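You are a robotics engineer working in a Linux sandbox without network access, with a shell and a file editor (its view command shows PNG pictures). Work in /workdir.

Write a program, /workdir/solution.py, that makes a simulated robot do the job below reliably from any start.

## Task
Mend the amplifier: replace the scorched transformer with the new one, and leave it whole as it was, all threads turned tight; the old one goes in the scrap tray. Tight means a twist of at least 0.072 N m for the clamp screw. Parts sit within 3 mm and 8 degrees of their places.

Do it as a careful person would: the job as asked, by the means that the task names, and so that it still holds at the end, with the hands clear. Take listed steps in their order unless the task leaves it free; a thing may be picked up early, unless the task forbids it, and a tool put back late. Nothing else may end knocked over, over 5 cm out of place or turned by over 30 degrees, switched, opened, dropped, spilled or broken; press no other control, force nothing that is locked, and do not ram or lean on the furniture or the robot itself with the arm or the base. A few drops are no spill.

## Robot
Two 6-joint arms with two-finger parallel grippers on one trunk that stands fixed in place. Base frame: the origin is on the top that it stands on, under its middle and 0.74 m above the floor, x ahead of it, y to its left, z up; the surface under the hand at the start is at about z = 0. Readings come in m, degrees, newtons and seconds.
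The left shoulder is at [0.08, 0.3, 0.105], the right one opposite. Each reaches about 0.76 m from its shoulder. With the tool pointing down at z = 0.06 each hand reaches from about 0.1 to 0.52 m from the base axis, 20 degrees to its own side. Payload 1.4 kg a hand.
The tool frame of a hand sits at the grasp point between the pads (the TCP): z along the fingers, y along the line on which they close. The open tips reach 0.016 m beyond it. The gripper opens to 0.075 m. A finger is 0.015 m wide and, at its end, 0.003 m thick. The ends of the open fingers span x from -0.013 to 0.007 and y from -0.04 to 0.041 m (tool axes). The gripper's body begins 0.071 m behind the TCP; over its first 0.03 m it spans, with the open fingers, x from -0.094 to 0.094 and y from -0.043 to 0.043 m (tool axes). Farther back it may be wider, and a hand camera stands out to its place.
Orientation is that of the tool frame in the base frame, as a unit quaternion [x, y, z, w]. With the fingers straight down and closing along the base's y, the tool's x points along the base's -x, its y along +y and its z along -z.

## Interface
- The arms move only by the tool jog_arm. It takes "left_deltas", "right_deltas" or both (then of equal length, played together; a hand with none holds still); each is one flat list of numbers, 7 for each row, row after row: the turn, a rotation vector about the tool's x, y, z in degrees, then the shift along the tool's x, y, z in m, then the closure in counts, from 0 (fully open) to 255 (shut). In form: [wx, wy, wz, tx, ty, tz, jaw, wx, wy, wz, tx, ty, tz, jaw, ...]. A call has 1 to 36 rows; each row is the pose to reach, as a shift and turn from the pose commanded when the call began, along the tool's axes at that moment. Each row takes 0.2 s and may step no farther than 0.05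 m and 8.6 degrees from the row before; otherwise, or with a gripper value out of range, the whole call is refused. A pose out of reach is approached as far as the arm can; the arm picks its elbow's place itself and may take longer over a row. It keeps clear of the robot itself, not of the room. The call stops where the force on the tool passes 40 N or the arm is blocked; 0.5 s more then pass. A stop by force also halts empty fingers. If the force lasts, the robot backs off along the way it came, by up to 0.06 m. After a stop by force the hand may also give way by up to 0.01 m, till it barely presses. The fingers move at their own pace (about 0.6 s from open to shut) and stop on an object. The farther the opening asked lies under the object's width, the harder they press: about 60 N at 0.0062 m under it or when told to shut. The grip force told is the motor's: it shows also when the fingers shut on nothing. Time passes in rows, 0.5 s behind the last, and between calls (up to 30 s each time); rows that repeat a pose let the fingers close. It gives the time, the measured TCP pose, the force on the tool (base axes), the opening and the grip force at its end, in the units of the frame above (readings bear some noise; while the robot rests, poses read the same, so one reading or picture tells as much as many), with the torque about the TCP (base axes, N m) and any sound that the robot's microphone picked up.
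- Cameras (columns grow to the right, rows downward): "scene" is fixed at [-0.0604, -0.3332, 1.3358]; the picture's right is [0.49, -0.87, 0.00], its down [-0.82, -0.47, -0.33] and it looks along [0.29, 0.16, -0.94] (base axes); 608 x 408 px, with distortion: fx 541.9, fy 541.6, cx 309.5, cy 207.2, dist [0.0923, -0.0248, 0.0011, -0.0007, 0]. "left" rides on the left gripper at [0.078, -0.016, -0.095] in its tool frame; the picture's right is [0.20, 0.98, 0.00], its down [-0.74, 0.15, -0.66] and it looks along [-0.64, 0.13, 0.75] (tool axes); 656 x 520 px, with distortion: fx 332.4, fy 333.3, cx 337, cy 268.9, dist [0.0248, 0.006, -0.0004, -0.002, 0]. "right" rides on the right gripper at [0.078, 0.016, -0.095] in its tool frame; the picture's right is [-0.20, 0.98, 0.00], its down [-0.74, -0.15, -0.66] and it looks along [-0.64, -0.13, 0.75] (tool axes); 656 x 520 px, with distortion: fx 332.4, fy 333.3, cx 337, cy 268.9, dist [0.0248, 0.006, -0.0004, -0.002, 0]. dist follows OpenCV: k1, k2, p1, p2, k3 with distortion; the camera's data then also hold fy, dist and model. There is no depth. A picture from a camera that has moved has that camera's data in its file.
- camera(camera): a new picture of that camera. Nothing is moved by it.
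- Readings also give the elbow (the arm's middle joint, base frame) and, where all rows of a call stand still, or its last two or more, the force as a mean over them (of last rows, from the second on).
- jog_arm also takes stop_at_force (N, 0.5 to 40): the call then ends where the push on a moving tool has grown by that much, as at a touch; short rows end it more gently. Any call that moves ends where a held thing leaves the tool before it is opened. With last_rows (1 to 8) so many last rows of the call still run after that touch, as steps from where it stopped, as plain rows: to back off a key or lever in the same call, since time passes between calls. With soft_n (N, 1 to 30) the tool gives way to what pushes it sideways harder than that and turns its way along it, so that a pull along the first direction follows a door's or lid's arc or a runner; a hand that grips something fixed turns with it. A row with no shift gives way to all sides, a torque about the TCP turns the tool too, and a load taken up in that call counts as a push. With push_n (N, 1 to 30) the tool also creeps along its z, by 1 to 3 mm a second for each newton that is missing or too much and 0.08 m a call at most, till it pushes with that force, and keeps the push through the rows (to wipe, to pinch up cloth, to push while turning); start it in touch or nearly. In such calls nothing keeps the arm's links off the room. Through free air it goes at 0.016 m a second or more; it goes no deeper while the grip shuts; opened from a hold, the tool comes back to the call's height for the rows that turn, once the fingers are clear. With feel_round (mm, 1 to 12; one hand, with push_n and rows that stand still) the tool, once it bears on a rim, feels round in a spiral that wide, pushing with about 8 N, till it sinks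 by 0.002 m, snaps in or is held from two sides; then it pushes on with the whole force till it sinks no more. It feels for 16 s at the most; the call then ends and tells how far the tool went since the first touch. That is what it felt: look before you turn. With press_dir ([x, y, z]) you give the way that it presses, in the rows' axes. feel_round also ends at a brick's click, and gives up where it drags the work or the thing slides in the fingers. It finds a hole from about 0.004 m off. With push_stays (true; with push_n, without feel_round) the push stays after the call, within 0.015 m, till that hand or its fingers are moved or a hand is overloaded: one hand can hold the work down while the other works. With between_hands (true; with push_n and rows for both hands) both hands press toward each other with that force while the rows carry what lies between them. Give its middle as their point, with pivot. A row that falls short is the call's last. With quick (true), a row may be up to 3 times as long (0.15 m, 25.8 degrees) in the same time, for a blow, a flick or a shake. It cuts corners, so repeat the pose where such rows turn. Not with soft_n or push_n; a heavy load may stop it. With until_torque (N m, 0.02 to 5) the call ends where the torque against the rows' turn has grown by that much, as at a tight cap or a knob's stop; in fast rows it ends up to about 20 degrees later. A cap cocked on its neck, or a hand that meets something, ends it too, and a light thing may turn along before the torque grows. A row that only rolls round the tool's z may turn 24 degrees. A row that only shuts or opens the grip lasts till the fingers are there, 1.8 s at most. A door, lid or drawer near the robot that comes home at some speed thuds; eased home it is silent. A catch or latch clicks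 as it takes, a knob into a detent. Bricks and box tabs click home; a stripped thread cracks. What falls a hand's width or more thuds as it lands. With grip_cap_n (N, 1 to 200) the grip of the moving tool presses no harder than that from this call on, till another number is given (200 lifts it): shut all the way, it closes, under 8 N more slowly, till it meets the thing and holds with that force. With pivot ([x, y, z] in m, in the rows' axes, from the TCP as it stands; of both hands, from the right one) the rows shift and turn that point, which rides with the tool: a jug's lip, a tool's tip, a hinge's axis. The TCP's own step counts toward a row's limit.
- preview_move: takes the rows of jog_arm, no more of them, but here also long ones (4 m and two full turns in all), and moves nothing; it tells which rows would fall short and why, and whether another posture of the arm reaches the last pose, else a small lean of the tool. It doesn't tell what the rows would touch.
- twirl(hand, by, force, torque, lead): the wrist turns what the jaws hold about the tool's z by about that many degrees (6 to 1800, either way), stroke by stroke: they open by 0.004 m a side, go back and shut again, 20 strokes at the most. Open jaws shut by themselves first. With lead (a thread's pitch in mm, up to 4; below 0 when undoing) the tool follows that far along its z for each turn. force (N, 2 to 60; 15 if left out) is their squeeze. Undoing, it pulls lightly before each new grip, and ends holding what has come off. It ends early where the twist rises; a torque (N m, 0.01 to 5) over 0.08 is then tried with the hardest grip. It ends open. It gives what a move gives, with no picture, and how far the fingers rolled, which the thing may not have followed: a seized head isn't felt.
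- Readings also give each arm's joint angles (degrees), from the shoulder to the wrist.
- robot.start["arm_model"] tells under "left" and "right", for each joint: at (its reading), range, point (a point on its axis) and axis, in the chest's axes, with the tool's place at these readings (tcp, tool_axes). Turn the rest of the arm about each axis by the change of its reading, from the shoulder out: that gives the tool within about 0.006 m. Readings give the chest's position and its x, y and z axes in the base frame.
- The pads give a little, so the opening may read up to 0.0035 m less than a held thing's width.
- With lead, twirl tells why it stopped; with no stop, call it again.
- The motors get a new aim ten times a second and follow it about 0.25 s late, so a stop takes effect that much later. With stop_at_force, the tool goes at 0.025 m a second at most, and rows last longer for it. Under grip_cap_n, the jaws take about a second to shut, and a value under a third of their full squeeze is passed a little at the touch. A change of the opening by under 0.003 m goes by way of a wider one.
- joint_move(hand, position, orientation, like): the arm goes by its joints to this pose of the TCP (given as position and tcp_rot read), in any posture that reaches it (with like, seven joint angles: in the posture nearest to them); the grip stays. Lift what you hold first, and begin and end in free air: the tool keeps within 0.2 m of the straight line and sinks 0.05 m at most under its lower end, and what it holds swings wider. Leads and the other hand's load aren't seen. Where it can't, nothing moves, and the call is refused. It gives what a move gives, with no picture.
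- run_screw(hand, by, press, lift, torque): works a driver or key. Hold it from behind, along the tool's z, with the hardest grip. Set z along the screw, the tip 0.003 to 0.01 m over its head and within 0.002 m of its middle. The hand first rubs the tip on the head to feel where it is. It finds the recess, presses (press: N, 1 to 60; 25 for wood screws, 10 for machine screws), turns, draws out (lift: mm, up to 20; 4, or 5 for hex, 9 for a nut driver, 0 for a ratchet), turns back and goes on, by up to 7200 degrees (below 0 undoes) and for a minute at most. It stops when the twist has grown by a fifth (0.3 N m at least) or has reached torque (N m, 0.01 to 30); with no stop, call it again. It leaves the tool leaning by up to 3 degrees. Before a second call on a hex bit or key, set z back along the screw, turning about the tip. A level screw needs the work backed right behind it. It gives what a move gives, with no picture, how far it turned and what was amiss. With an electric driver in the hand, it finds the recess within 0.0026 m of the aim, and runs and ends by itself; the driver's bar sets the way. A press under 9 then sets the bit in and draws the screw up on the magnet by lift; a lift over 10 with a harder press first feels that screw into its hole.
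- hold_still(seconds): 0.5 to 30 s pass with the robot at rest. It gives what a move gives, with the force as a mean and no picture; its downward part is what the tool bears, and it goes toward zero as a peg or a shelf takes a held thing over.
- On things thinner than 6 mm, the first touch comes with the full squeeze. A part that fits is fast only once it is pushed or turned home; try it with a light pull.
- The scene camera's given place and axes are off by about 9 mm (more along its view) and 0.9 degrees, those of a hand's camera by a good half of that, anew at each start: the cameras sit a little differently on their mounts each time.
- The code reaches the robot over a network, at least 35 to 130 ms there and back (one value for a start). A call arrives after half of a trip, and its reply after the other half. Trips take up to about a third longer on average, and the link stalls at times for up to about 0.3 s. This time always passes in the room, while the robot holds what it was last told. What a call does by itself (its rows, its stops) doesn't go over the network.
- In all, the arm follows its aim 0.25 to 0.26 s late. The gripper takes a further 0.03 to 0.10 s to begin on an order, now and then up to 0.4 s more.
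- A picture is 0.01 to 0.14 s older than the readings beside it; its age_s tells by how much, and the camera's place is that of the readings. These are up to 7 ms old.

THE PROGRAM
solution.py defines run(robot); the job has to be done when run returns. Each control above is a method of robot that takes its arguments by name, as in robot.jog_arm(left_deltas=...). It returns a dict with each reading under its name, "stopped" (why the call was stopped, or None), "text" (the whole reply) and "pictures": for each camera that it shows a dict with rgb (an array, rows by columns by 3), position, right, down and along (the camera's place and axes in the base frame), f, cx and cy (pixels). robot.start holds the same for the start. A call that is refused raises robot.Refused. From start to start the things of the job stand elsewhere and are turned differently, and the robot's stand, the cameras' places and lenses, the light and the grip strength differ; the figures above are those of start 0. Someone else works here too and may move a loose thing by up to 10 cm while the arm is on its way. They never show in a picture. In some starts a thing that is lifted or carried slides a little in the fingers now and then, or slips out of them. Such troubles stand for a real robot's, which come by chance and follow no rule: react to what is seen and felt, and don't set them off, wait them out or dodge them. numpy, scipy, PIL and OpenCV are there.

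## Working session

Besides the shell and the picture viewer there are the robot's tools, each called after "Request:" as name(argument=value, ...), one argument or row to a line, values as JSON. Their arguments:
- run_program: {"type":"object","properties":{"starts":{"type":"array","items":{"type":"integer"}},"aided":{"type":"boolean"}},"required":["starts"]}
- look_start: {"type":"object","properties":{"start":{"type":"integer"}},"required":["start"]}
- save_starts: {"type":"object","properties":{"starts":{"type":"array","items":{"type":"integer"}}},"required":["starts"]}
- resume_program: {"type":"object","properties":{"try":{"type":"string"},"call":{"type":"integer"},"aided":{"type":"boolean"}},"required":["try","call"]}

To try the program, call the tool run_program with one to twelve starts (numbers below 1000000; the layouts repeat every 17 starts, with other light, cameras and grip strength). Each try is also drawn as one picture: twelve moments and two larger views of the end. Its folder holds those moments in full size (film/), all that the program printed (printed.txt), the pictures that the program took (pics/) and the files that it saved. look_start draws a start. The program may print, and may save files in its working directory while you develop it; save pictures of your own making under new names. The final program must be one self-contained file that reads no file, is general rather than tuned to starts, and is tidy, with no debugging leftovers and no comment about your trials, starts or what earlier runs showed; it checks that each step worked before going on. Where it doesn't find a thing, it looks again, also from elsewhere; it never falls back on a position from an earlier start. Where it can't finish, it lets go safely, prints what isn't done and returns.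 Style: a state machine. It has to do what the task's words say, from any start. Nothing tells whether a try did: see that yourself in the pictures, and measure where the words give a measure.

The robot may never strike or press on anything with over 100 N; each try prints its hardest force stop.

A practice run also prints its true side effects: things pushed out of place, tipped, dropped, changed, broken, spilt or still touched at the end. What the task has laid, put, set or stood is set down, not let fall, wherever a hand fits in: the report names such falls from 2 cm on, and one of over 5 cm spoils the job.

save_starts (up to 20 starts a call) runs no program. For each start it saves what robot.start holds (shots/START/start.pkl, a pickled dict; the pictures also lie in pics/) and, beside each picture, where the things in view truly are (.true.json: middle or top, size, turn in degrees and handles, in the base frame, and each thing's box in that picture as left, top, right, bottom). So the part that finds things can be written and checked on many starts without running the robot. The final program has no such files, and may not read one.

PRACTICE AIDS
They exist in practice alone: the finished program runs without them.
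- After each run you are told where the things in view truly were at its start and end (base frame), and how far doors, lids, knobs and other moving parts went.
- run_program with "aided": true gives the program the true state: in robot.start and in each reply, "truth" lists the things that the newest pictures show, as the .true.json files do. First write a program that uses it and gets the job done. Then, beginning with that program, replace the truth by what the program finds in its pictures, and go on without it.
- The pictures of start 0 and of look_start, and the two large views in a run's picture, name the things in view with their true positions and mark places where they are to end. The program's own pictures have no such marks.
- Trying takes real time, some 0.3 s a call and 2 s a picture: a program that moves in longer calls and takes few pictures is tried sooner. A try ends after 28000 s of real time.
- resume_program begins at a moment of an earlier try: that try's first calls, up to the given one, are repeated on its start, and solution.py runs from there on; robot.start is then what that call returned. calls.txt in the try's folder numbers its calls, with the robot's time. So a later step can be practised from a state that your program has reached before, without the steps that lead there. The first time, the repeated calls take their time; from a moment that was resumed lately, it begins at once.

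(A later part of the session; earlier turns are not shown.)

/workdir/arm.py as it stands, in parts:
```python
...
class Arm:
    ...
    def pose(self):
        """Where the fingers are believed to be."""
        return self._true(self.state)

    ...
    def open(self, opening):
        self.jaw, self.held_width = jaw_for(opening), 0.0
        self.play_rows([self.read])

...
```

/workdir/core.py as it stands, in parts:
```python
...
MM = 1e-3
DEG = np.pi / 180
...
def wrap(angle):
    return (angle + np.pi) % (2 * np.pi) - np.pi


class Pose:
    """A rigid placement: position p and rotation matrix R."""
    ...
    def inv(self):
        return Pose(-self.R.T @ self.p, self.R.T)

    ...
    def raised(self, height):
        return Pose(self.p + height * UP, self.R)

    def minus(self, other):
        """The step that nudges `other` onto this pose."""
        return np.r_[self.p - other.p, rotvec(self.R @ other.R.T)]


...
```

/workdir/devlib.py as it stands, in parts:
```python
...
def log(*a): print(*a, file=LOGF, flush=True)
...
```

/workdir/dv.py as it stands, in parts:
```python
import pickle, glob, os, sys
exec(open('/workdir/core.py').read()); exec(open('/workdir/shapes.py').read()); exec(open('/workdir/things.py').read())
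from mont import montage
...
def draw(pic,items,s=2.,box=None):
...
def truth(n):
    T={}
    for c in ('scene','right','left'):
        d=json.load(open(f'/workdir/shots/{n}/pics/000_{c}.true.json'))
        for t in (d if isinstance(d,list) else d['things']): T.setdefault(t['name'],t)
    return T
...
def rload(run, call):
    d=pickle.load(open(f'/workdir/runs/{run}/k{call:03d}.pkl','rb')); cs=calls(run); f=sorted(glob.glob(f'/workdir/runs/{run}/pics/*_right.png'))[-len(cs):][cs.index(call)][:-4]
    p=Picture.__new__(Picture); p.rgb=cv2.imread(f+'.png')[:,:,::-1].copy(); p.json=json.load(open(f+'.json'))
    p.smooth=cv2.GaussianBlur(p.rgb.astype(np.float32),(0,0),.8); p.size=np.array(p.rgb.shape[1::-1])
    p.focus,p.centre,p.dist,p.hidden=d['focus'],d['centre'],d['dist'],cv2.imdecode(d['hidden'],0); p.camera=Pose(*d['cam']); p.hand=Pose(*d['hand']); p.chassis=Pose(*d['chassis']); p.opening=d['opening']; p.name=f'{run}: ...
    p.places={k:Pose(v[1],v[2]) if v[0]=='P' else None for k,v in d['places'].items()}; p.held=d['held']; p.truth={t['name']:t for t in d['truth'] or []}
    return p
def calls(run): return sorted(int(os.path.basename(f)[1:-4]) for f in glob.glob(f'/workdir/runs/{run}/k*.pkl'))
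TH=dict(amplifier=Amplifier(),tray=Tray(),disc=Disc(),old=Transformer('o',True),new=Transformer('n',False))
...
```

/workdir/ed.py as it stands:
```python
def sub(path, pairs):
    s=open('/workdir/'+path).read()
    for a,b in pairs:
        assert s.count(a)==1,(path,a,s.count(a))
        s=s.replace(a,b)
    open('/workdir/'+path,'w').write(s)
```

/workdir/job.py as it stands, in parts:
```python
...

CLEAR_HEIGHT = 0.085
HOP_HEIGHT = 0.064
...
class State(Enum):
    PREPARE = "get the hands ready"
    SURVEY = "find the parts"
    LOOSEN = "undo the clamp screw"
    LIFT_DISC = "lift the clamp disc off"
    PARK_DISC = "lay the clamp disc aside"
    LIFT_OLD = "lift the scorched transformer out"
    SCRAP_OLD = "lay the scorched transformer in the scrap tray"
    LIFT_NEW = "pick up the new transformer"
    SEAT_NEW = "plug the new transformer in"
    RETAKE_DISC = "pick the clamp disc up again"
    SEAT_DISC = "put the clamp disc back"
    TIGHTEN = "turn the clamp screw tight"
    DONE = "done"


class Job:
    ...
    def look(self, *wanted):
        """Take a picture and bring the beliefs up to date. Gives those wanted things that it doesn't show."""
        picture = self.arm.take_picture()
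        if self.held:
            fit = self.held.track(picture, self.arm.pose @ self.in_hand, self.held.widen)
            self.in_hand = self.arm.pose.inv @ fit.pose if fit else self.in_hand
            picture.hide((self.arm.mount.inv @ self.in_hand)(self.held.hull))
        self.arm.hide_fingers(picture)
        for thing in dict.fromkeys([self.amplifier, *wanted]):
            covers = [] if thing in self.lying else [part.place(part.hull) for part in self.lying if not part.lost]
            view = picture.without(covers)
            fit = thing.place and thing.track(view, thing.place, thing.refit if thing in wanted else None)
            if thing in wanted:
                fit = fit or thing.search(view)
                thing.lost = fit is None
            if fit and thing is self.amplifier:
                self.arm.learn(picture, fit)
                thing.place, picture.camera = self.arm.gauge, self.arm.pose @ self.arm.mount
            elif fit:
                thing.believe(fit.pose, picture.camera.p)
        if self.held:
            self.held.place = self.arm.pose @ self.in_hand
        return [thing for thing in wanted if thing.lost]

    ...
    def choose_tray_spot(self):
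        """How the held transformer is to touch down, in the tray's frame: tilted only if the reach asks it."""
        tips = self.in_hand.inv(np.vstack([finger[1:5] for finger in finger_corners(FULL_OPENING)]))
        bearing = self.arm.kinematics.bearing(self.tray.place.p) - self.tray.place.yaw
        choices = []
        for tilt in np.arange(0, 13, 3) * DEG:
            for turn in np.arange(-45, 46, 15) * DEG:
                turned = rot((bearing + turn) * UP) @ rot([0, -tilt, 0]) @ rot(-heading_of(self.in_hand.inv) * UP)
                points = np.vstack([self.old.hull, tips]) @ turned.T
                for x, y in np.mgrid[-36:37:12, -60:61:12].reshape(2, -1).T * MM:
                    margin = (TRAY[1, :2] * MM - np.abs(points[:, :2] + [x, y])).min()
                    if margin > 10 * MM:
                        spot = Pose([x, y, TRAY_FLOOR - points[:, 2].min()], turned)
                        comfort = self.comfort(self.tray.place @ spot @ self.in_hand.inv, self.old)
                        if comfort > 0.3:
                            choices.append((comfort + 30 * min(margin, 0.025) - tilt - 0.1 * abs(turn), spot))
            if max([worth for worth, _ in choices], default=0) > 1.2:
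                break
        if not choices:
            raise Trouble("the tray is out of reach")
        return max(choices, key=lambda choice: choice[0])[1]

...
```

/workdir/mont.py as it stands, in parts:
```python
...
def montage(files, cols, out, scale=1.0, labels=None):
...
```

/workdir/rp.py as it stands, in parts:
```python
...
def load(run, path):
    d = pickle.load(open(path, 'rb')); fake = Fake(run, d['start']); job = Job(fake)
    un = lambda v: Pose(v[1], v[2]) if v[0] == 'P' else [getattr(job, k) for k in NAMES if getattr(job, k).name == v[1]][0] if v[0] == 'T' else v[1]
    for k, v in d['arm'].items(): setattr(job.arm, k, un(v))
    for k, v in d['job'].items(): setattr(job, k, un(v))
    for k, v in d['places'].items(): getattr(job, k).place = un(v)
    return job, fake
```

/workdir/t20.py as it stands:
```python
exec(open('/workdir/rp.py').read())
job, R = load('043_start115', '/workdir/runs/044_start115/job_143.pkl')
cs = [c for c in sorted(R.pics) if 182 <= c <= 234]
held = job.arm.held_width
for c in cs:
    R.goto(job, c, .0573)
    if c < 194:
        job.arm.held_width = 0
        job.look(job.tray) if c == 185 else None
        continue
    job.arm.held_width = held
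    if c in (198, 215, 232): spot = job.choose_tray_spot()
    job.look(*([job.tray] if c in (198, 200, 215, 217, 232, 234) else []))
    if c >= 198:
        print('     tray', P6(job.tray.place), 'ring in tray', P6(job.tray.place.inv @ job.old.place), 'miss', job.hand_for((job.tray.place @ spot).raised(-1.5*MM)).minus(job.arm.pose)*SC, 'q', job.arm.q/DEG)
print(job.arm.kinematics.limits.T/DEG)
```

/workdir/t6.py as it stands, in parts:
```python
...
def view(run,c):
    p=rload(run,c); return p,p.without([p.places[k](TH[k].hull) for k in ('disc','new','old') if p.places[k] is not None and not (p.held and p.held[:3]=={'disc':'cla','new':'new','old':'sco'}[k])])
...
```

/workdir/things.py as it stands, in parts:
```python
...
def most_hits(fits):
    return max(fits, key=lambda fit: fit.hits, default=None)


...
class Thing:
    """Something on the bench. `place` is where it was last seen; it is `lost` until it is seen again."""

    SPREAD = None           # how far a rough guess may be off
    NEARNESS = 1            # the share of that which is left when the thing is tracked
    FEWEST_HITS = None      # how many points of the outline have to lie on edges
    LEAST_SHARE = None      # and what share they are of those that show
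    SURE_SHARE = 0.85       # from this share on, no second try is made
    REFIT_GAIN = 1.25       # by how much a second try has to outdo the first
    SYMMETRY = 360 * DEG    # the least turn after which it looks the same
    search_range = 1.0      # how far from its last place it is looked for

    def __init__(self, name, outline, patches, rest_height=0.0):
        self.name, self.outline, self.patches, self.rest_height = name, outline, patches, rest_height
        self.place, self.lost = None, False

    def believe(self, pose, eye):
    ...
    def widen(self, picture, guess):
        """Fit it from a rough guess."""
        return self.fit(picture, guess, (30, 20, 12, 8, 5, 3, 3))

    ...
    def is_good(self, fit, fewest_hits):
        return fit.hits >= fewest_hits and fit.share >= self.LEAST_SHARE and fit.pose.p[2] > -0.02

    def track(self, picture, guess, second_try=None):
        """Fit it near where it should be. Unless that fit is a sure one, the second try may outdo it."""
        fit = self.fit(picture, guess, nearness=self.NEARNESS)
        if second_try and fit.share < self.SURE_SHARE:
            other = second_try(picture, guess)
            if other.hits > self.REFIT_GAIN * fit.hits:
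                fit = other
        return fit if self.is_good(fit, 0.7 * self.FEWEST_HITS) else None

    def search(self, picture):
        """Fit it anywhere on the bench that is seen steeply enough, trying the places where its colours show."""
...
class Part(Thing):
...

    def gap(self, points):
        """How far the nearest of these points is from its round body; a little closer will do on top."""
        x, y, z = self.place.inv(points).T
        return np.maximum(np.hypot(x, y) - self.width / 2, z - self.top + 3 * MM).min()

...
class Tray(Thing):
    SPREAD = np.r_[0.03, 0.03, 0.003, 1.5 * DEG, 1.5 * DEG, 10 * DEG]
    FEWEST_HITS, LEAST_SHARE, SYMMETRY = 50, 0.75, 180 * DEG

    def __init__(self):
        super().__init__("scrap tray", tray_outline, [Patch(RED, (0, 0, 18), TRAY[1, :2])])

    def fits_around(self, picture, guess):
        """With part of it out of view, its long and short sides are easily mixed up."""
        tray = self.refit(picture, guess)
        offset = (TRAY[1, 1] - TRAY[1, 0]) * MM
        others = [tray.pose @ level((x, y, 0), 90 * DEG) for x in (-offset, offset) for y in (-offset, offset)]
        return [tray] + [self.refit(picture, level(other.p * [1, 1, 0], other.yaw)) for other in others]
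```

View /workdir/view/a.png

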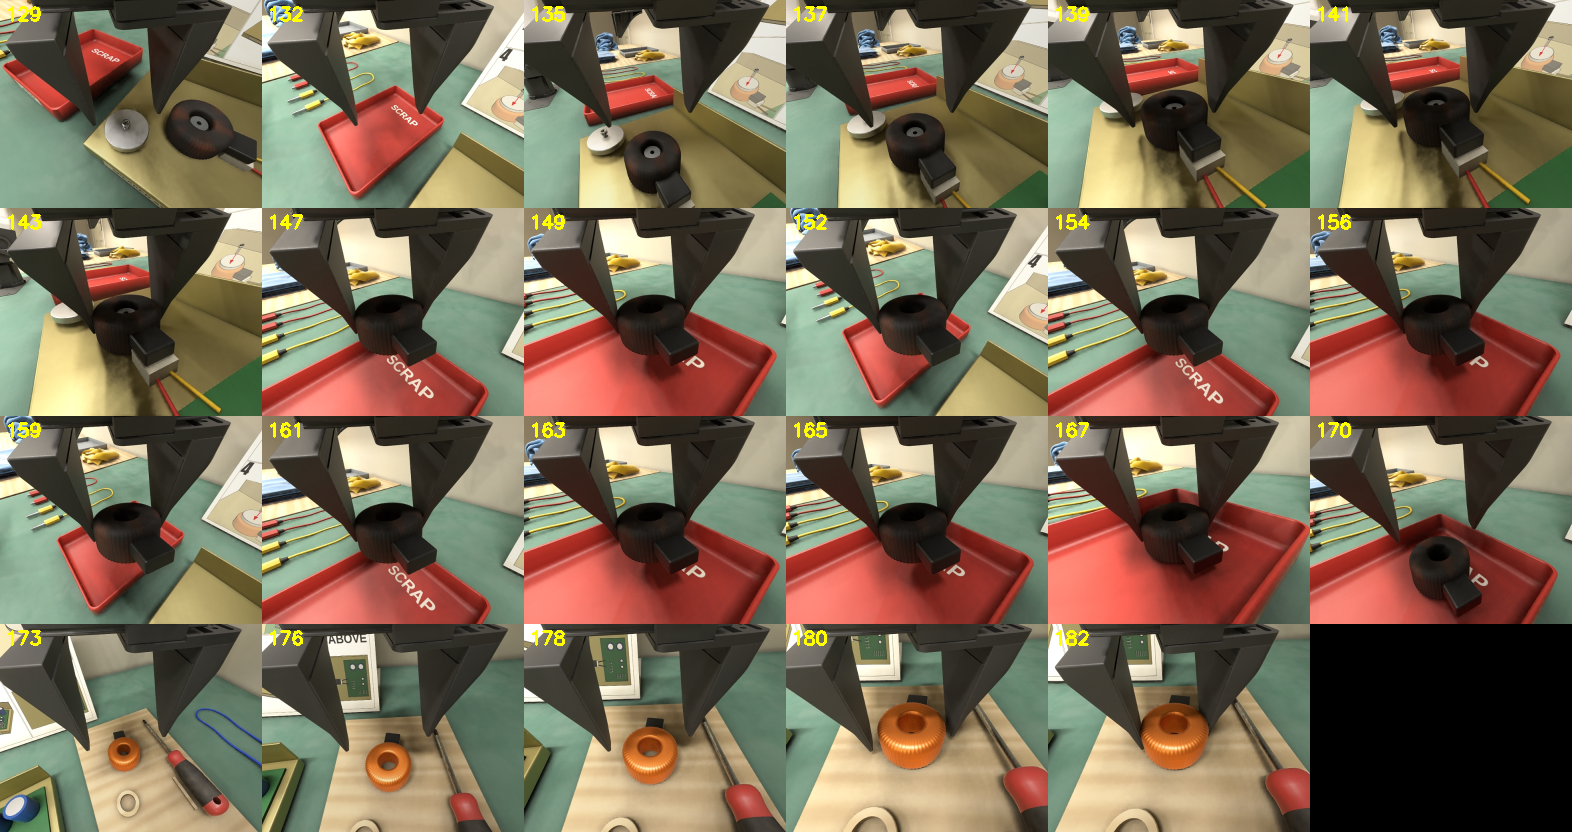

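View /workdir/view/b.png

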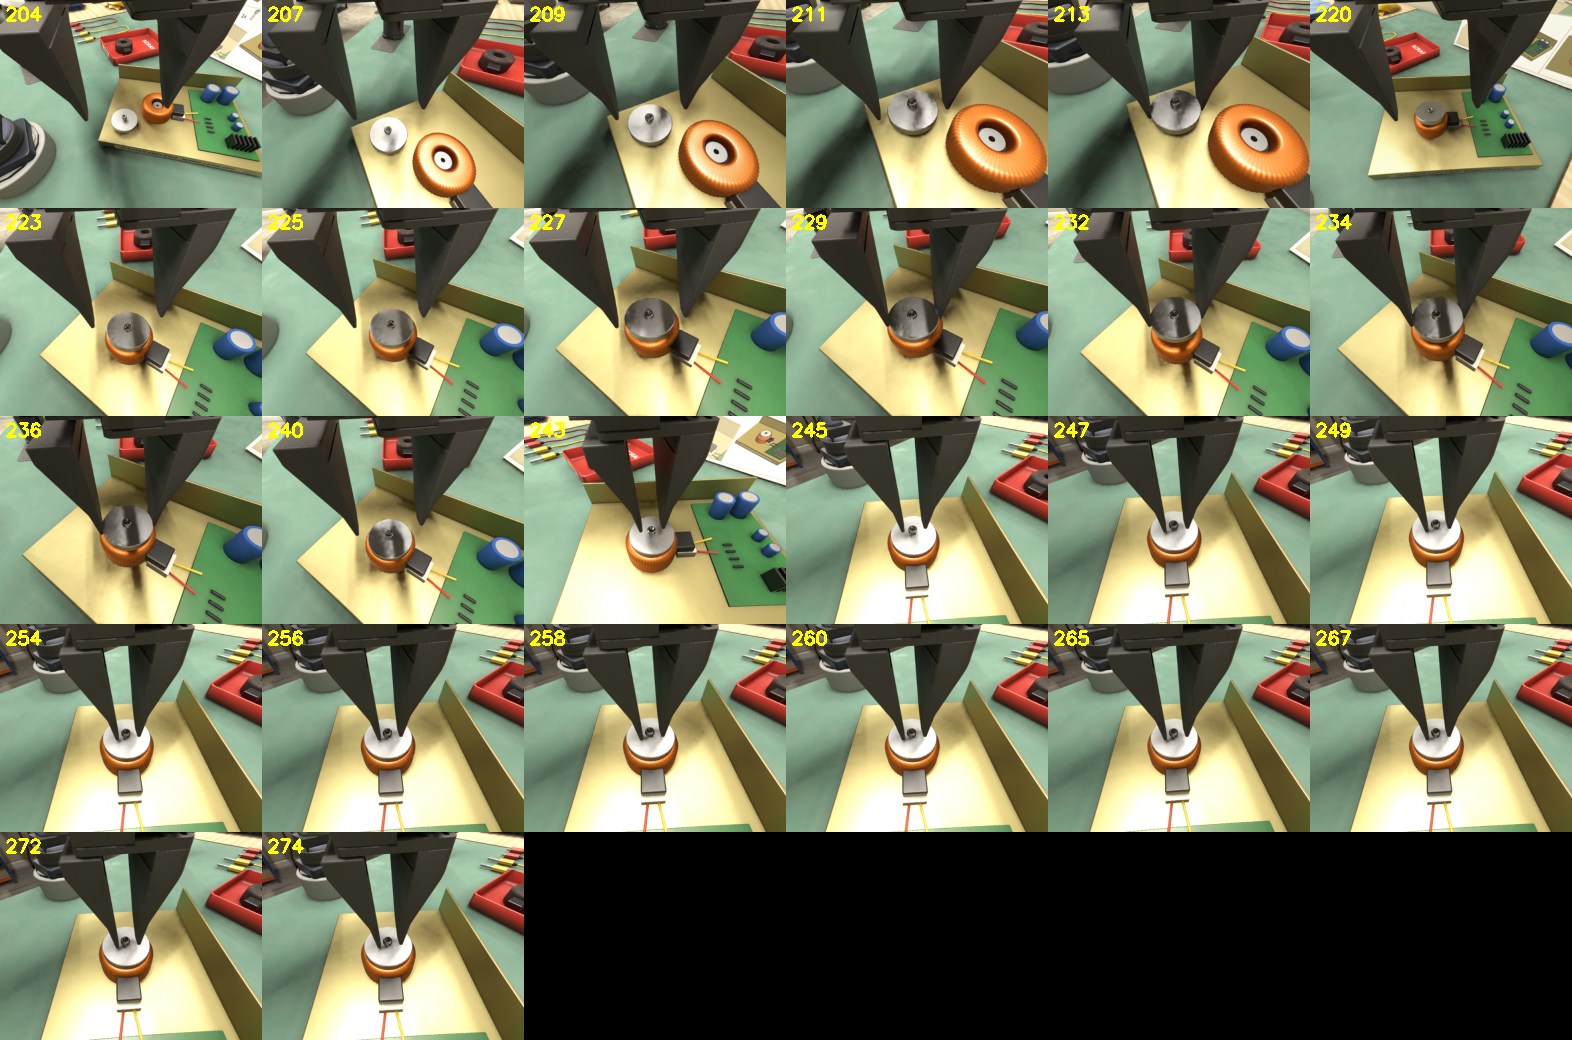

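View /workdir/view/c.png

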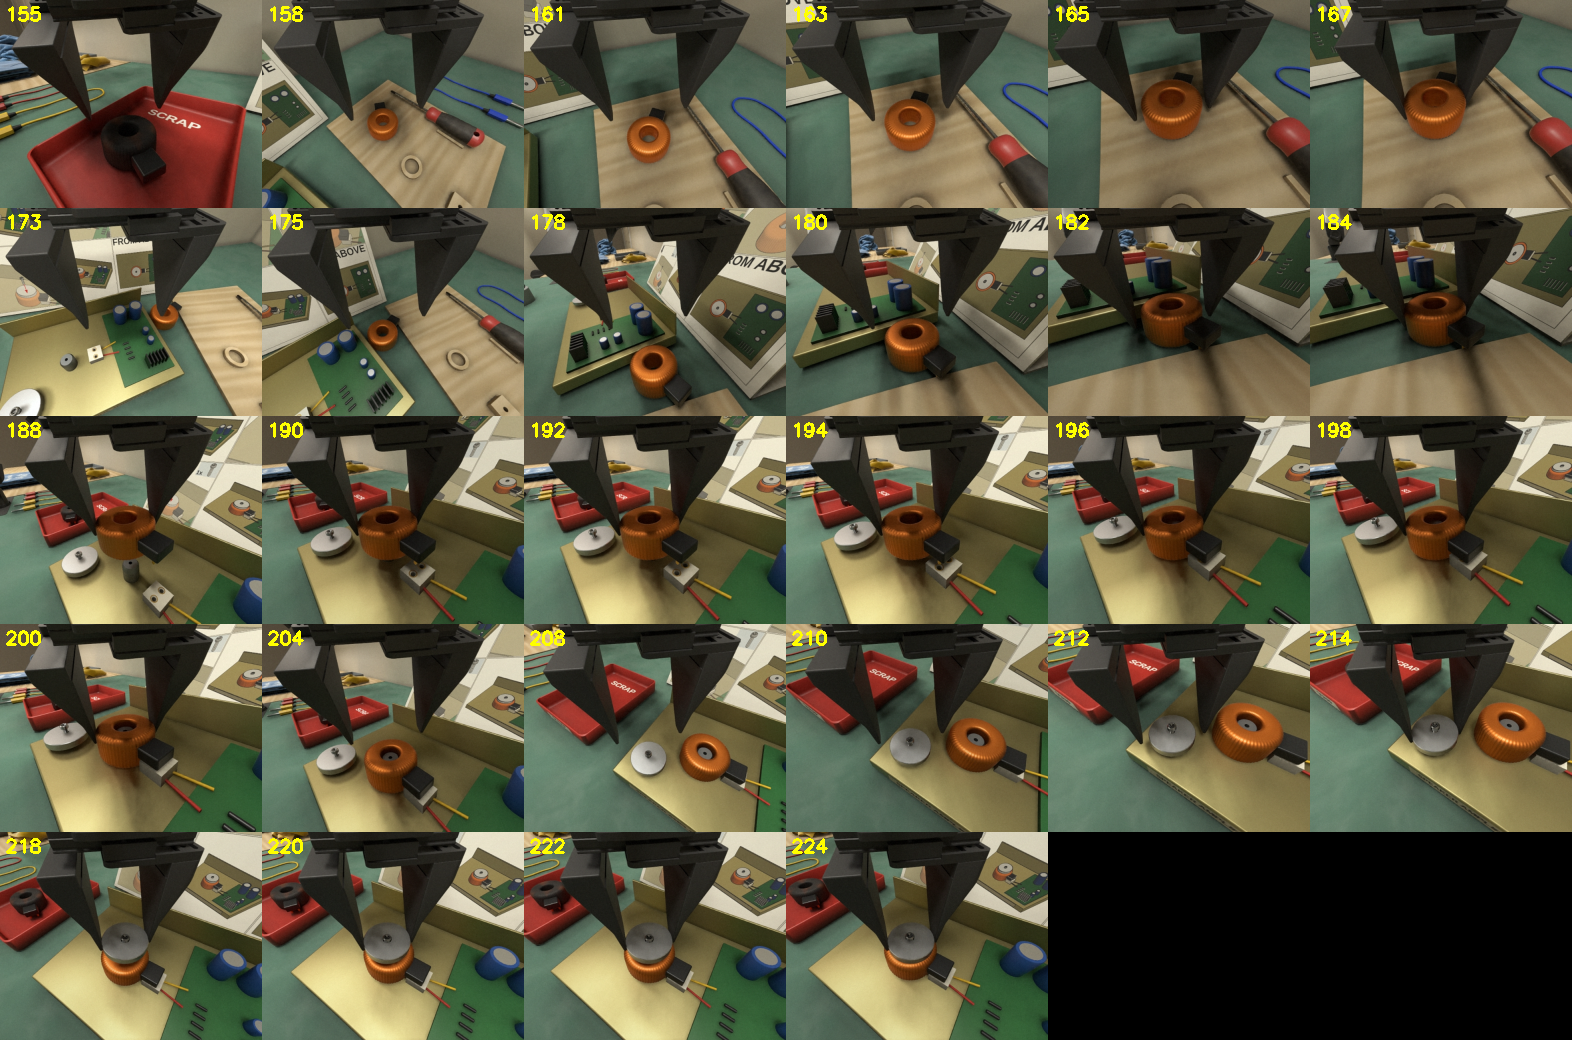

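```bash
cd /workdir && python - <<'E'
import re,glob,numpy as np
tr=[];n=0
for f in sorted(glob.glob('runs/0[2-4]*/log.txt')):
    last=None
    for l in open(f):
        if l.startswith('=='): st=l.split()[1]
        if not l.startswith(' L'): continue
        m=re.search(r'HELD in \[([^]]*)\]',l)
        if m:
            n+=1
            v=np.array(m.group(1).split(),float)
            first=l.split(']',1)[1].split('|')[0].strip()
            if last is not None and np.linalg.norm(v-last)>2.5: print(f[5:-8],st,l.split()[0],'slide',(v-last).round(1),first[:60])
            if first.split()[1]=='-': print(f[5:-8],st,l.split()[0],'NOT TRACKED',first[:20])
            last=v
            t=re.search(r'\| scr (\d+)/(\d+)',l)
            if t: tr.append((int(t[1]),int(t[2]),f[5:-8],l.split()[0]))
            elif '| scr -' in l: print(f[5:-8],l.split()[0],'tray lost')
        else: last=None
print(n); print(sorted(tr)[:15])
E
cat t10.py
```

```text
023_start19 SCRAP_OLD L150 NOT TRACKED sco -
023_start21 SEAT_NEW L173 NOT TRACKED new -
023_start21 SEAT_NEW L175 NOT TRACKED new -
023_start21 SEAT_NEW L177 NOT TRACKED new -
023_start21 SEAT_NEW L179 NOT TRACKED new -
023_start21 SEAT_NEW L181 slide [-0.7 -0.3 17.2] new 99/131 [  0.7  -0.2 -17.2  -0.3  -0.6 -32.6]
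023_start21 SEAT_NEW L183 slide [-0.7  0.4  3.6] new 104/123 [ 0.5  0.5 -3.6  0.8  0.   5.3]
023_start21 SEAT_DISC L219 slide [ 1.6  0.9 -2.4] cla 53/64 [-0.9 -1.6  2.5  1.1 -2.2 -0. ]
023_start25 PARK_DISC L120 slide [ 1.1  0.9 -2.2] cla 34/64 [-1.3 -0.6  2.3 -0.8  0.4  0. ]
023_start25 SEAT_NEW L176 NOT TRACKED new -
023_start25 SEAT_NEW L178 slide [ 3.5 -0.1 -2.6] new 89/123 [  1.9  -2.9   2.7 -10.8  -6.6  -0.5]
023_start31 SCRAP_OLD L150 NOT TRACKED sco -
023_start31 SEAT_NEW L171 slide [-0.3 -0.4  3.3] new 80/123 [ 0.5  0.2 -3.2  1.4 -2.3  0.3]
023_start31 SEAT_DISC L210 slide [ 2.3  0.9 -0.5] cla 52/64 [-2.2 -1.2  0.5 -3.  -0.6 -0. ]
023_start31 SEAT_DISC L212 slide [-2.7 -0.8 -0.6] cla 57/64 [ 2.4  1.5  0.6  1.   0.7 -0. ]
024_start22 PARK_DISC L121 NOT TRACKED cla -
024_start27 PARK_DISC L131 NOT TRACKED cla -
024_start30 LIFT_DISC L121 slide [ 1.8  0.6 13.9] cla 58/64 [ -1.2  -0.9 -13.9   0.6   0.8   0. ]
024_start33 SCRAP_OLD L147 slide [ 0.7 -0.1  3.6] sco 92/104 [ 0.5  0.7 -3.6  1.5 -1.1  0. ]
024_start33 SEAT_NEW L174 slide [-1.4 -0.3 17.1] new 99/122 [  1.2   1.  -17.1  -0.5  -1.7   1.2]
024_start33 SEAT_DISC L222 slide [-1.3 -0.5  2.7] cla 57/64 [ 1.2  0.1 -2.8 -2.2  2.4 -0.1]
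024_start34 SCRAP_OLD L156 slide [0.7 0.  4.2] sco 82/94 [ 0.5  0.6 -4.1  1.7 -1.  -0. ]
024_start34 SEAT_DISC L221 slide [ 2.8  0.5 -1.1] cla 54/64 [-2.8 -0.4  1.  -1.8  1.7 -0. ]
024_start34 SEAT_DISC L223 slide [ 2.   0.7 -5. ] cla 43/64 [-2.   0.   5.   0.3 -1.6  0. ]
024_start34 SEAT_DISC L227 slide [-4.9 -1.1  4. ] cla 57/64 [ 5.   0.6 -4.   1.2  0.   0. ]
031_start25 PARK_DISC L122 slide [-1.3 -0.8  2.2] cla 57/64 [ 1.4  0.8 -2.2  1.  -0.4  0. ]
031_start36 SCRAP_OLD L151 NOT TRACKED sco -
031_start38 SCRAP_OLD L145 slide [ 2.6 -0.1 10. ] sco 67/101 [  1.4   3.1  -9.8 -13.9 -34.3 148.8]
031_start42 SEAT_NEW L186 slide [-0.8  0.2  5.8] new 111/129 [-0.4  0.3 -5.8 -0.7 -0.1  0.2]
031_start43 SCRAP_OLD L147 slide [-2.3 -1.2  2.6] sco 90/104 [ 2.6  2.2 -1.4  1.9  0.2  0.7]
033_start42 SCRAP_OLD L242 slide [ 1.  -0.1  6.3] sco 91/105 [ 0.9  1.1 -6.3  2.6 -2.1  0.4]
036_start42 SEAT_NEW L227 slide [-0.7 -0.1  4. ] new 108/128 [-0.3  0.7 -3.9  2.1  0.3  0.3]
036_start45 SCRAP_OLD L141 slide [0.3 0.  4. ] sco 91/104 [ 0.7  1.1 -3.7  1.9 -0.9  0.5]
036_start45 SEAT_NEW L166 slide [-1.2 -0.1  5.5] new 108/129 [-0.3  1.2 -5.5  3.2  0.4  0.2]
036_start48 SCRAP_OLD L153 slide [0.8 0.  4.4] sco 92/104 [ 0.4  0.6 -4.4  2.  -1.   0.5]
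039_start44 L154 tray lost
039_start44 L156 tray lost
042_start105 SEAT_NEW L180 slide [-0.1  0.2  2.8] new 89/124 [-0.2  0.  -2.8  0.1  0.3 -0. ]
042_start45 SCRAP_OLD L143 slide [ 0.5 -0.1  3.2] sco 83/93 [ 0.6  0.7 -3.   1.3 -0.9  0.4]
042_start45 SEAT_NEW L168 slide [-1.1 -0.1  7.1] new 104/129 [-0.2  1.2 -7.   4.   0.4 -0.1]
1546
[(37, 37, '024_start27', 'L154'), (37, 44, '042_start105', 'L155'), (38, 38, '031_start37', 'L145'), (38, 38, '042_start105', 'L153'), (38, 38, '044_start120', 'L158'), (39, 39, '024_start27', 'L156'), (40, 40, '044_start120', 'L160'), (40, 47, '023_start20', 'L160'), (40, 50, '031_start41', 'L147'), (41, 41, '023_start20', 'L156'), (41, 41, '042_start108', 'L156'), (42, 42, '024_start35', 'L146'), (42, 44, '024_start29', 'L146'), (42, 46, '023_start20', 'L158'), (42, 47, '024_start29', 'L148')]
import sys,re,time
from dv import *
from multiprocessing import Pool
cv2.setNumThreads(1)
NAME={'new':'new transformer','old':'scorched transformer'}
KEY={'new':'new','sco':'old'}
def err(pose,t):
    return (round(abs(pose.tilt/DEG-t['tilt'])),round(abs(wrap(pose.yaw-t['yaw']*DEG))/DEG),round(np.linalg.norm(pose([.0095,0,.015])-t['centre'])*1e3))
def one(a):
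    run,c,k=a; p=rload(run,c); cs=calls(run); T=TH[k]; i=cs.index(c)
    v=pickle.load(open(f'runs/{run}/k{cs[i-1]:03d}.pkl','rb'))['places'][k] if i else ('V',None)
    g=Pose(v[1],v[2]) if v[0]=='P' else None; t=p.truth.get(NAME[k])
    if t is None: return None
    t0=time.time()
    if hasattr(T,'locate'):
        T.place=g; f=T.locate(p)
    else: f=g and T.track(p,g,T.refit); f=f or T.search(p)
    return run,c,k,f and (f.hits,int(f.shown),*err(f.pose,t)),time.time()-t0
if __name__=='__main__':
    jobs=[]
    for d in sorted(glob.glob('runs/02[34]_*')+glob.glob('runs/03[16]_*')):
        for l in open(d+'/log.txt'):
            m=re.match(r' L(\d+)',l)
            if m and 'TRUE' in l and 'HELD' not in l:
                for k in set(re.findall(r'(new|sco) [\d-]',l)): jobs.append((os.path.basename(d),int(m[1]),KEY[k]))
    with Pool(2) as P: res=[r for r in P.map(one,jobs,8) if r]
    pickle.dump(res,open('view/t10.pkl','wb'))
    print(len(res),'none',sum(r[3] is None for r in res),'time',np.mean([r[4] for r in res]).round(2))
    for r in res:
        if r[3] and (r[3][2]>8 or r[3][3]>10): print(r[0].replace('_start',':'),r[1],r[2],r[3],end=' | ')
    sh=np.array([r[3][0]/r[3][1] for r in res if r[3] and not (r[3][2]>8 or r[3][3]>10)]); print('\nshare',np.percentile(sh,[1,5,25,50]))
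```

```bash
cd /workdir && python - <<'E'
from ed import sub
sub('things.py', [
('''    LEAST_SHARE = None      # and what share they are of those that show
''', '''    LEAST_SHARE = None      # and what share they are of those that show
    TRUST = 0.7             # the share of those points that will do when the thing is tracked
'''),
('self.is_good(fit, 0.7 * self.FEWEST_HITS)', 'self.is_good(fit, self.TRUST * self.FEWEST_HITS)'),
('FEWEST_HITS, LEAST_SHARE, SYMMETRY = 50, 0.75, 180 * DEG', 'FEWEST_HITS, LEAST_SHARE, TRUST, SYMMETRY = 50, 0.75, 0.5, 180 * DEG'),
('''    def gap(self, points):
        """How far the nearest of these points is from its round body''', '''    def fit_slid(self, picture, guess):
        """Fit it wherever it may have slid to between the fingers."""
        return most_hits([self.widen(picture, guess.raised(-slide)) for slide in np.arange(0, self.depth, 7 * MM)])

    def gap(self, points):
        """How far the nearest of these points is from its round body'''),
])
sub('job.py', [
('self.held.widen)', 'self.held.fit_slid)'),
('''        """How the held transformer is to touch down, in the tray's frame: tilted only if the reach asks it."""
''', '''        """How the held transformer is to touch down, in the tray's frame: tilted only if the reach asks it.

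        Other things being equal, the near part is best, since the camera then keeps more of the tray in view.
        """
'''),
('''                        if comfort > 0.3:
                            choices.append((comfort + 30 * min(margin, 0.025) - tilt - 0.1 * abs(turn), spot))
''', '''                        awkwardness = tilt + 0.1 * abs(turn) + 0.5 * (x * np.cos(bearing) + y * np.sin(bearing))
                        if comfort > 0.3:
                            choices.append((comfort + 30 * min(margin, 0.025) - awkwardness, spot))
'''),
('CLEAR_HEIGHT = 0.085', 'CLEAR_HEIGHT = 0.09'),
])
E
cat > t22.py <<'E'
import sys,re,time
from dv import *
from multiprocessing import Pool
cv2.setNumThreads(1)
NAME={'new transformer':'new','scorched transformer':'old','clamp disc':'disc'}
def one(a):
    run,c=a; p=rload(run,c); k=NAME[p.held]; T=TH[k]; cs=calls(run); p.hidden=p.hidden*0
    d=pickle.load(open(f'runs/{run}/k{cs[cs.index(c)-1]:03d}.pkl','rb'))
    prev=Pose(*d['hand']).inv@Pose(*d['places'][k][1:]); g=p.hand@prev; ref=p.places[k]
    out=[]; t0=time.time()
    for guess in [g]+([ref.raised(h*MM) for h in (11,22)] if k!='disc' else [ref.raised(13*MM)]):
        f=T.track(p,guess,T.fit_slid)
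        out.append(f and (f.hits,int(f.shown),round(np.linalg.norm(f.pose.p-ref.p)*1e3,1),round(np.linalg.norm(f.pose.minus(ref)[3:(5 if k=='disc' else 6)])/DEG)))
    return run,c,k,out,(time.time()-t0)/len(out)
if __name__=='__main__':
    jobs=[]
    for d in sorted(glob.glob('runs/036_*')+glob.glob('runs/04[24]_*')+['runs/023_start21','runs/024_start33','runs/031_start38','runs/023_start25','runs/031_start36','runs/024_start30']):
        for l in open(d+'/log.txt'):
            m=re.match(r' L(\d+)',l)
            if m and 'HELD' in l: jobs.append((os.path.basename(d),int(m[1])))
    with Pool(2) as P: res=P.map(one,jobs,8)
    print(len(res),'time',np.mean([r[4] for r in res]).round(2))
    for r in res:
        if any(o is None or o[2]>2.5 or o[3]>4 for o in r[3]): print(*r[:4])
E
time python t22.py; python t20.py | cut -c1-220 | head -12
```

```text
636 time 0.09
023_start21 124 disc [(55, 64, np.float64(0.1), 0), (52, 64, np.float64(5.4), 4)]
023_start21 127 disc [(33, 64, np.float64(0.0), 0), None]
023_start21 129 disc [(45, 64, np.float64(0.3), 0), (39, 64, np.float64(3.8), 2)]
023_start21 131 disc [(61, 64, np.float64(0.0), 0), (42, 64, np.float64(6.7), 3)]
023_start21 154 old [(70, 93, np.float64(0.2), 0), (67, 105, np.float64(4.3), 4), (67, 105, np.float64(4.2), 4)]
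023_start21 173 new [(125, 130, np.float64(17.1), 1), (125, 130, np.float64(17.1), 1), None]
023_start21 175 new [(125, 130, np.float64(17.2), 1), (125, 130, np.float64(17.2), 1), (123, 130, np.float64(17.2), 1)]
023_start21 177 new [(122, 130, np.float64(17.3), 1), (122, 130, np.float64(17.3), 1), (122, 130, np.float64(17.3), 1)]
023_start21 179 new [(121, 130, np.float64(17.2), 1), (120, 130, np.float64(17.2), 1), (120, 130, np.float64(17.2), 1)]
023_start21 181 new [(111, 132, np.float64(0.8), 31), (102, 131, np.float64(0.1), 0), (101, 131, np.float64(0.0), 0)]
023_start21 183 new [(100, 131, np.float64(0.0), 5), (100, 131, np.float64(0.0), 5), (101, 131, np.float64(0.0), 5)]
023_start21 187 new [(98, 130, np.float64(0.8), 2), (92, 130, np.float64(0.8), 5), (92, 130, np.float64(0.8), 5)]
023_start21 207 disc [(58, 64, np.float64(0.2), 1), (51, 64, np.float64(5.2), 5)]
023_start21 209 disc [(53, 64, np.float64(0.0), 0), (49, 64, np.float64(5.3), 5)]
023_start21 211 disc [(54, 64, np.float64(0.0), 0), (50, 64, np.float64(5.4), 4)]
023_start21 213 disc [(57, 64, np.float64(0.2), 0), (51, 64, np.float64(5.2), 5)]
023_start21 215 disc [(55, 64, np.float64(0.0), 0), (53, 64, np.float64(4.9), 5)]
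023_start25 120 disc [(36, 64, np.float64(0.4), 0), (33, 64, np.float64(3.7), 6)]
023_start25 147 old [(73, 104, np.float64(0.3), 1), (73, 104, np.float64(0.3), 1), None]
023_start25 174 new [(95, 128, np.float64(2.7), 7), (96, 128, np.float64(2.7), 7), (96, 128, np.float64(2.7), 7)]
023_start25 176 new [(95, 128, np.float64(3.0), 9), (93, 128, np.float64(3.1), 9), (95, 128, np.float64(3.0), 9)]
024_start30 166 disc [(60, 64, np.float64(0.0), 0), (49, 64, np.float64(3.4), 4)]
024_start33 153 old [(80, 104, np.float64(0.1), 0), (65, 104, np.float64(1.1), 4), None]
024_start33 174 new [(96, 123, np.float64(1.6), 7), (99, 123, np.float64(0.0), 0), (97, 122, np.float64(0.0), 0)]
024_start33 190 new [(98, 123, np.float64(1.6), 7), (98, 123, np.float64(1.6), 7), (98, 123, np.float64(1.6), 7)]
024_start33 192 new [(97, 124, np.float64(1.4), 6), (97, 124, np.float64(1.4), 6), (98, 124, np.float64(1.4), 6)]
031_start36 151 old [None, None, None]
031_start38 122 disc [(35, 64, np.float64(0.1), 0), None]
031_start38 145 old [(84, 104, np.float64(0.1), 153), (70, 103, np.float64(0.1), 34), None]
031_start38 148 old [(69, 105, np.float64(0.1), 30), (73, 105, np.float64(0.1), 38), (71, 110, np.float64(0.1), 55)]
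031_start38 150 old [(69, 101, np.float64(1.2), 3), (68, 105, np.float64(0.1), 28), None]
031_start38 152 old [(71, 99, np.float64(0.1), 7), (70, 107, np.float64(0.0), 44), (70, 100, np.float64(0.1), 7)]
036_start38 123 disc [(58, 64, np.float64(0.0), 0), (47, 64, np.float64(5.9), 4)]
036_start38 130 disc [(52, 64, np.float64(0.0), 0), (50, 64, np.float64(3.4), 1)]
036_start38 153 old [(70, 104, np.float64(0.0), 0), (71, 104, np.float64(0.0), 0), (65, 104, np.float64(0.2), 11)]
036_start42 176 disc [(57, 64, np.float64(0.0), 0), (51, 64, np.float64(4.2), 5)]
036_start44 134 disc [(49, 64, np.float64(0.0), 0), (44, 64, np.float64(2.8), 5)]
036_start44 202 disc [(44, 64, np.float64(0.0), 0), (39, 64, np.float64(3.2), 5)]
036_start45 170 new [(104, 128, np.float64(0.0), 0), (91, 129, np.float64(1.1), 6), (91, 129, np.float64(1.2), 6)]
036_start45 172 new [(107, 124, np.float64(0.0), 0), (107, 124, np.float64(0.0), 0), (91, 129, np.float64(1.1), 6)]
036_start46 147 old [(85, 103, np.float64(0.0), 0), (85, 103, np.float64(0.0), 0), (70, 103, np.float64(0.0), 11)]
036_start48 157 old [(77, 104, np.float64(0.0), 0), (65, 104, np.float64(1.8), 3), None]
036_start48 192 new [(86, 123, np.float64(0.0), 0), None, None]
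042_start105 161 old [(75, 104, np.float64(0.0), 0), (65, 104, np.float64(2.3), 2), None]
042_start108 131 disc [(48, 64, np.float64(0.0), 0), (41, 64, np.float64(3.9), 3)]
042_start108 158 old [(72, 104, np.float64(0.0), 0), None, None]
042_start42 117 disc [(59, 64, np.float64(0.0), 0), (49, 64, np.float64(3.9), 5)]
042_start45 149 old [(73, 104, np.float64(0.0), 0), None, None]
042_start45 172 new [(99, 128, np.float64(0.0), 0), (99, 128, np.float64(0.0), 0), (95, 129, np.float64(1.0), 5)]
 L185 tip [-191.8 -116.   134.7] amp - | scr 107/118 [-0.6  0.3  1.1  0.2  0.   0.2]
 L194 tip [-7.   0.8 31.1] sco 89/103 [ 0.2  0.6 -0.7 -0.1 -0.2  0.5] | amp 76/86 [-1.1 -0.1  0.1  0.7  0.   0.1] HELD in [10.2 -0.3 21.3] at [ 0.7 -0.9 23.2  0.3 -0.8]
spot [  0.  -36.    4.    0.  -39.4] 1
 L198 tip [-287.8  -68.1   94.1] sco 99/105 [  1.3   1.4 -21.2   0.8  -0.4   0.7] | amp - | scr 66/66 [ 0.6 -5.3  2.5  0.7  1.7  1. ] HELD in [16.7 -0.3 41.6] at [-282.8  -71.    64.8    2.2  -21.2]
     tray [377.2 122.6   1.7   1.3 -72.3] ring in tray [ -6.4 -33.6  63.    2.1 -39.5] miss [  1.   -5.6 -60.6   0.1   2.1   0.2] q [56.3 44.1 47.3 65.5 92.   1.1]
 L200 tip [-283.9  -67.    47.2] sco 88/105 [ 0.1  0.  -0.1 -0.1 -0.  -0.1] | amp - | scr 92/106 [ 2.   1.4 -0.2  0.8  0.   0.2] HELD in [16.6 -0.3 41.6] at [-279.4  -70.5   17.9    2.1  -20.4]
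     tray [379.2 124.    1.5   2.2 -72.1] ring in tray [ -1.5 -36.5  16.5   0.6 -38.9] miss [  1.3  -0.9 -14.    0.1   0.6  -0.5] q [55.  41.9 61.9 53.2 89.5 -0.1]
 L202 tip [-279.7  -68.6   35.2] sco 90/105 [-0.3 -0.7  0.2 -1.3  0.3 -0.1] | amp - HELD in [17.2 -0.5 41.2] at [-274.2  -72.4    6.1    0.2  -20.7]
     tray [379.2 124.    1.5   2.2 -72.1] ring in tray [  3.2 -40.    4.9   1.9 -39.1] miss [ 3.1  2.8 -2.3  1.9  0.3 -0.2] q [55.2 41.2 65.7 50.5 89.9 -0.1]
 L204 tip [-279.7  -69.1   35.1] sco 90/105 [-0.  -0.  -0.  -0.  -0.1  0. ] | amp - HELD in [17.3 -0.5 41.2] at [-274.1  -72.9    6.     0.2  -20.6]
     tray [379.2 124.    1.5   2.2 -72.1] ring in tray [  3.1 -40.5   4.8   2.  -39.1] miss [ 3.6  2.9 -2.2  1.9  0.4 -0.3] q [55.3 41.2 65.8 50.5 89.9 -0.1]
 L206 tip [-278.4  -70.8   35.1] sco 89/105 [ 0.1  0.1  0.   0.2 -0.  -0. ] | amp - HELD in [17.1 -0.5 41.2] at [-272.9  -74.5    6.1    0.3  -20.6]
real	1m32.197s
user	2m56.343s
sys	0m2.211s
```

```bash
cd /workdir && python - <<'E'
from ed import sub
sub('things.py', [
('''        return most_hits([self.widen(picture, guess.raised(-slide)) for slide in np.arange(0, self.depth, 7 * MM)])
''', '''        guesses = [guess.raised(-slide) for slide in np.arange(0, self.depth, 4 * MM)]
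        return most_hits([method(picture, guess) for guess in guesses for method in (self.fit, self.widen)])
'''),
])
E
cat > t22.py <<'E'
import sys,re,time
from dv import *
from multiprocessing import Pool
cv2.setNumThreads(1)
NAME={'new transformer':'new','scorched transformer':'old','clamp disc':'disc'}
def err(pose,t):
    return (round(abs(pose.tilt/DEG-t['tilt'])),round(abs(wrap(pose.yaw-t['yaw']*DEG))/DEG))
def one(a):
    run,c=a; p=rload(run,c); k=NAME[p.held]; T=TH[k]; cs=calls(run); p.hidden=p.hidden*0; t=p.truth.get(p.held)
    if k=='disc' or not t: return
    d=pickle.load(open(f'runs/{run}/k{cs[cs.index(c)-1]:03d}.pkl','rb'))
    prev=Pose(*d['hand']).inv@Pose(*d['places'][k][1:]); g=p.hand@prev; ref=p.places[k]
    out=[]; t0=time.time()
    for guess in [g]+[ref.raised(h*MM) for h in (10,22)]:
        f=T.track(p,guess,T.fit_slid)
        out.append(f and (f.hits,int(f.shown),round(float(np.linalg.norm(f.pose.p-ref.p))*1e3),*err(f.pose,t)))
    return run,c,k,out,err(ref,t),(time.time()-t0)/len(out)
if __name__=='__main__':
    jobs=[]
    for d in sorted(glob.glob('runs/036_*')+glob.glob('runs/04[24]_*')+['runs/023_start21','runs/024_start33','runs/031_start38','runs/023_start25','runs/031_start36','runs/024_start30']):
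        for l in open(d+'/log.txt'):
            m=re.match(r' L(\d+)',l)
            if m and 'HELD' in l: jobs.append((os.path.basename(d),int(m[1])))
    with Pool(2) as P: res=[r for r in P.map(one,jobs,8) if r]
    print(len(res),'time',np.mean([r[5] for r in res]).round(2))
    for r in res:
        if any(o is None or o[2]>2.5 or o[3]>4 or o[4]>4 for o in r[3]): print(*r[:5])
E
time python t22.py; python - <<'E'
from dv import *
ims=[];L=[]
for r,c in (('031_start36',151),('031_start38',145),('024_start33',174),('024_start33',190),('023_start25',174),('023_start21',183)):
    p=rload(r,c); k='old' if 'sco' in p.held else 'new'; p.hidden*=0; f=TH[k].fit_slid(p,p.places[k]); print(r,c,f.hits,f.shown,f.pose.yaw/DEG,p.truth.get(p.held,{}).get('yaw'))
    ims.append(draw(p,[(TH[k].outline,f.pose)],1.7,(180,170,480,430))); L.append(r+':'+str(c))
montage(ims,3,'view/a.png',1,L)
E
```

```text
349 time 0.32
023_start21 173 new [(125, 130, 17, 1, 0), (125, 130, 17, 1, 0), None] (0, 0)
023_start21 175 new [(125, 130, 17, 0, 1), (124, 130, 17, 0, 1), (123, 130, 17, 0, 1)] (1, 0)
023_start21 177 new [(122, 130, 17, 0, 1), (123, 130, 17, 0, 1), (123, 130, 17, 0, 1)] (1, 0)
023_start21 179 new [(121, 130, 17, 0, 1), (121, 130, 17, 0, 1), (121, 130, 17, 0, 1)] (1, 0)
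023_start21 181 new [(116, 131, 0, 1, 1), (102, 131, 0, 1, 33), (101, 131, 0, 1, 33)] (1, 33)
023_start21 183 new [(100, 131, 0, 2, 7), (104, 123, 0, 2, 2), (104, 123, 0, 2, 2)] (2, 2)
023_start25 174 new [(95, 128, 3, 0, 1), (97, 128, 3, 0, 1), (96, 128, 3, 0, 1)] (2, 1)
023_start25 176 new [(95, 128, 3, 1, 1), (94, 128, 3, 1, 1), (94, 128, 3, 1, 1)] (7, 0)
024_start33 190 new [(98, 123, 2, 5, 3), (104, 124, 0, 1, 1), (104, 124, 0, 1, 1)] (1, 1)
024_start33 192 new [(98, 124, 1, 7, 0), (98, 123, 2, 6, 3), (97, 124, 1, 7, 0)] (0, 1)
031_start36 151 old [None, (65, 104, 0, 0, 0), None] (1, 0)
031_start38 145 old [(84, 104, 0, 0, 1), (72, 105, 0, 0, 117), (67, 99, 0, 0, 156)] (0, 151)
031_start38 148 old [(73, 105, 0, 0, 117), (71, 105, 0, 0, 177), (71, 105, 0, 0, 177)] (0, 155)
031_start38 150 old [(69, 101, 1, 1, 154), (68, 105, 0, 0, 176), (68, 105, 0, 0, 176)] (0, 156)
031_start38 152 old [(71, 99, 0, 0, 147), (70, 100, 0, 0, 147), (70, 100, 0, 0, 147)] (0, 154)
031_start36 151 65 104 -113.24661322814492 -113.0
031_start38 145 71 102 81.74083970196918 -90.0
024_start33 174 97 122 -112.39414556774747 -113.0
024_start33 190 98 123 -110.66746909231871 -114.0
023_start25 174 96 128 -74.32420999288443 -73.0
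023_start21 183 105 123 -42.53764274676297 -41.0
real	2m58.671s
user	5m47.491s
sys	0m1.887s
```

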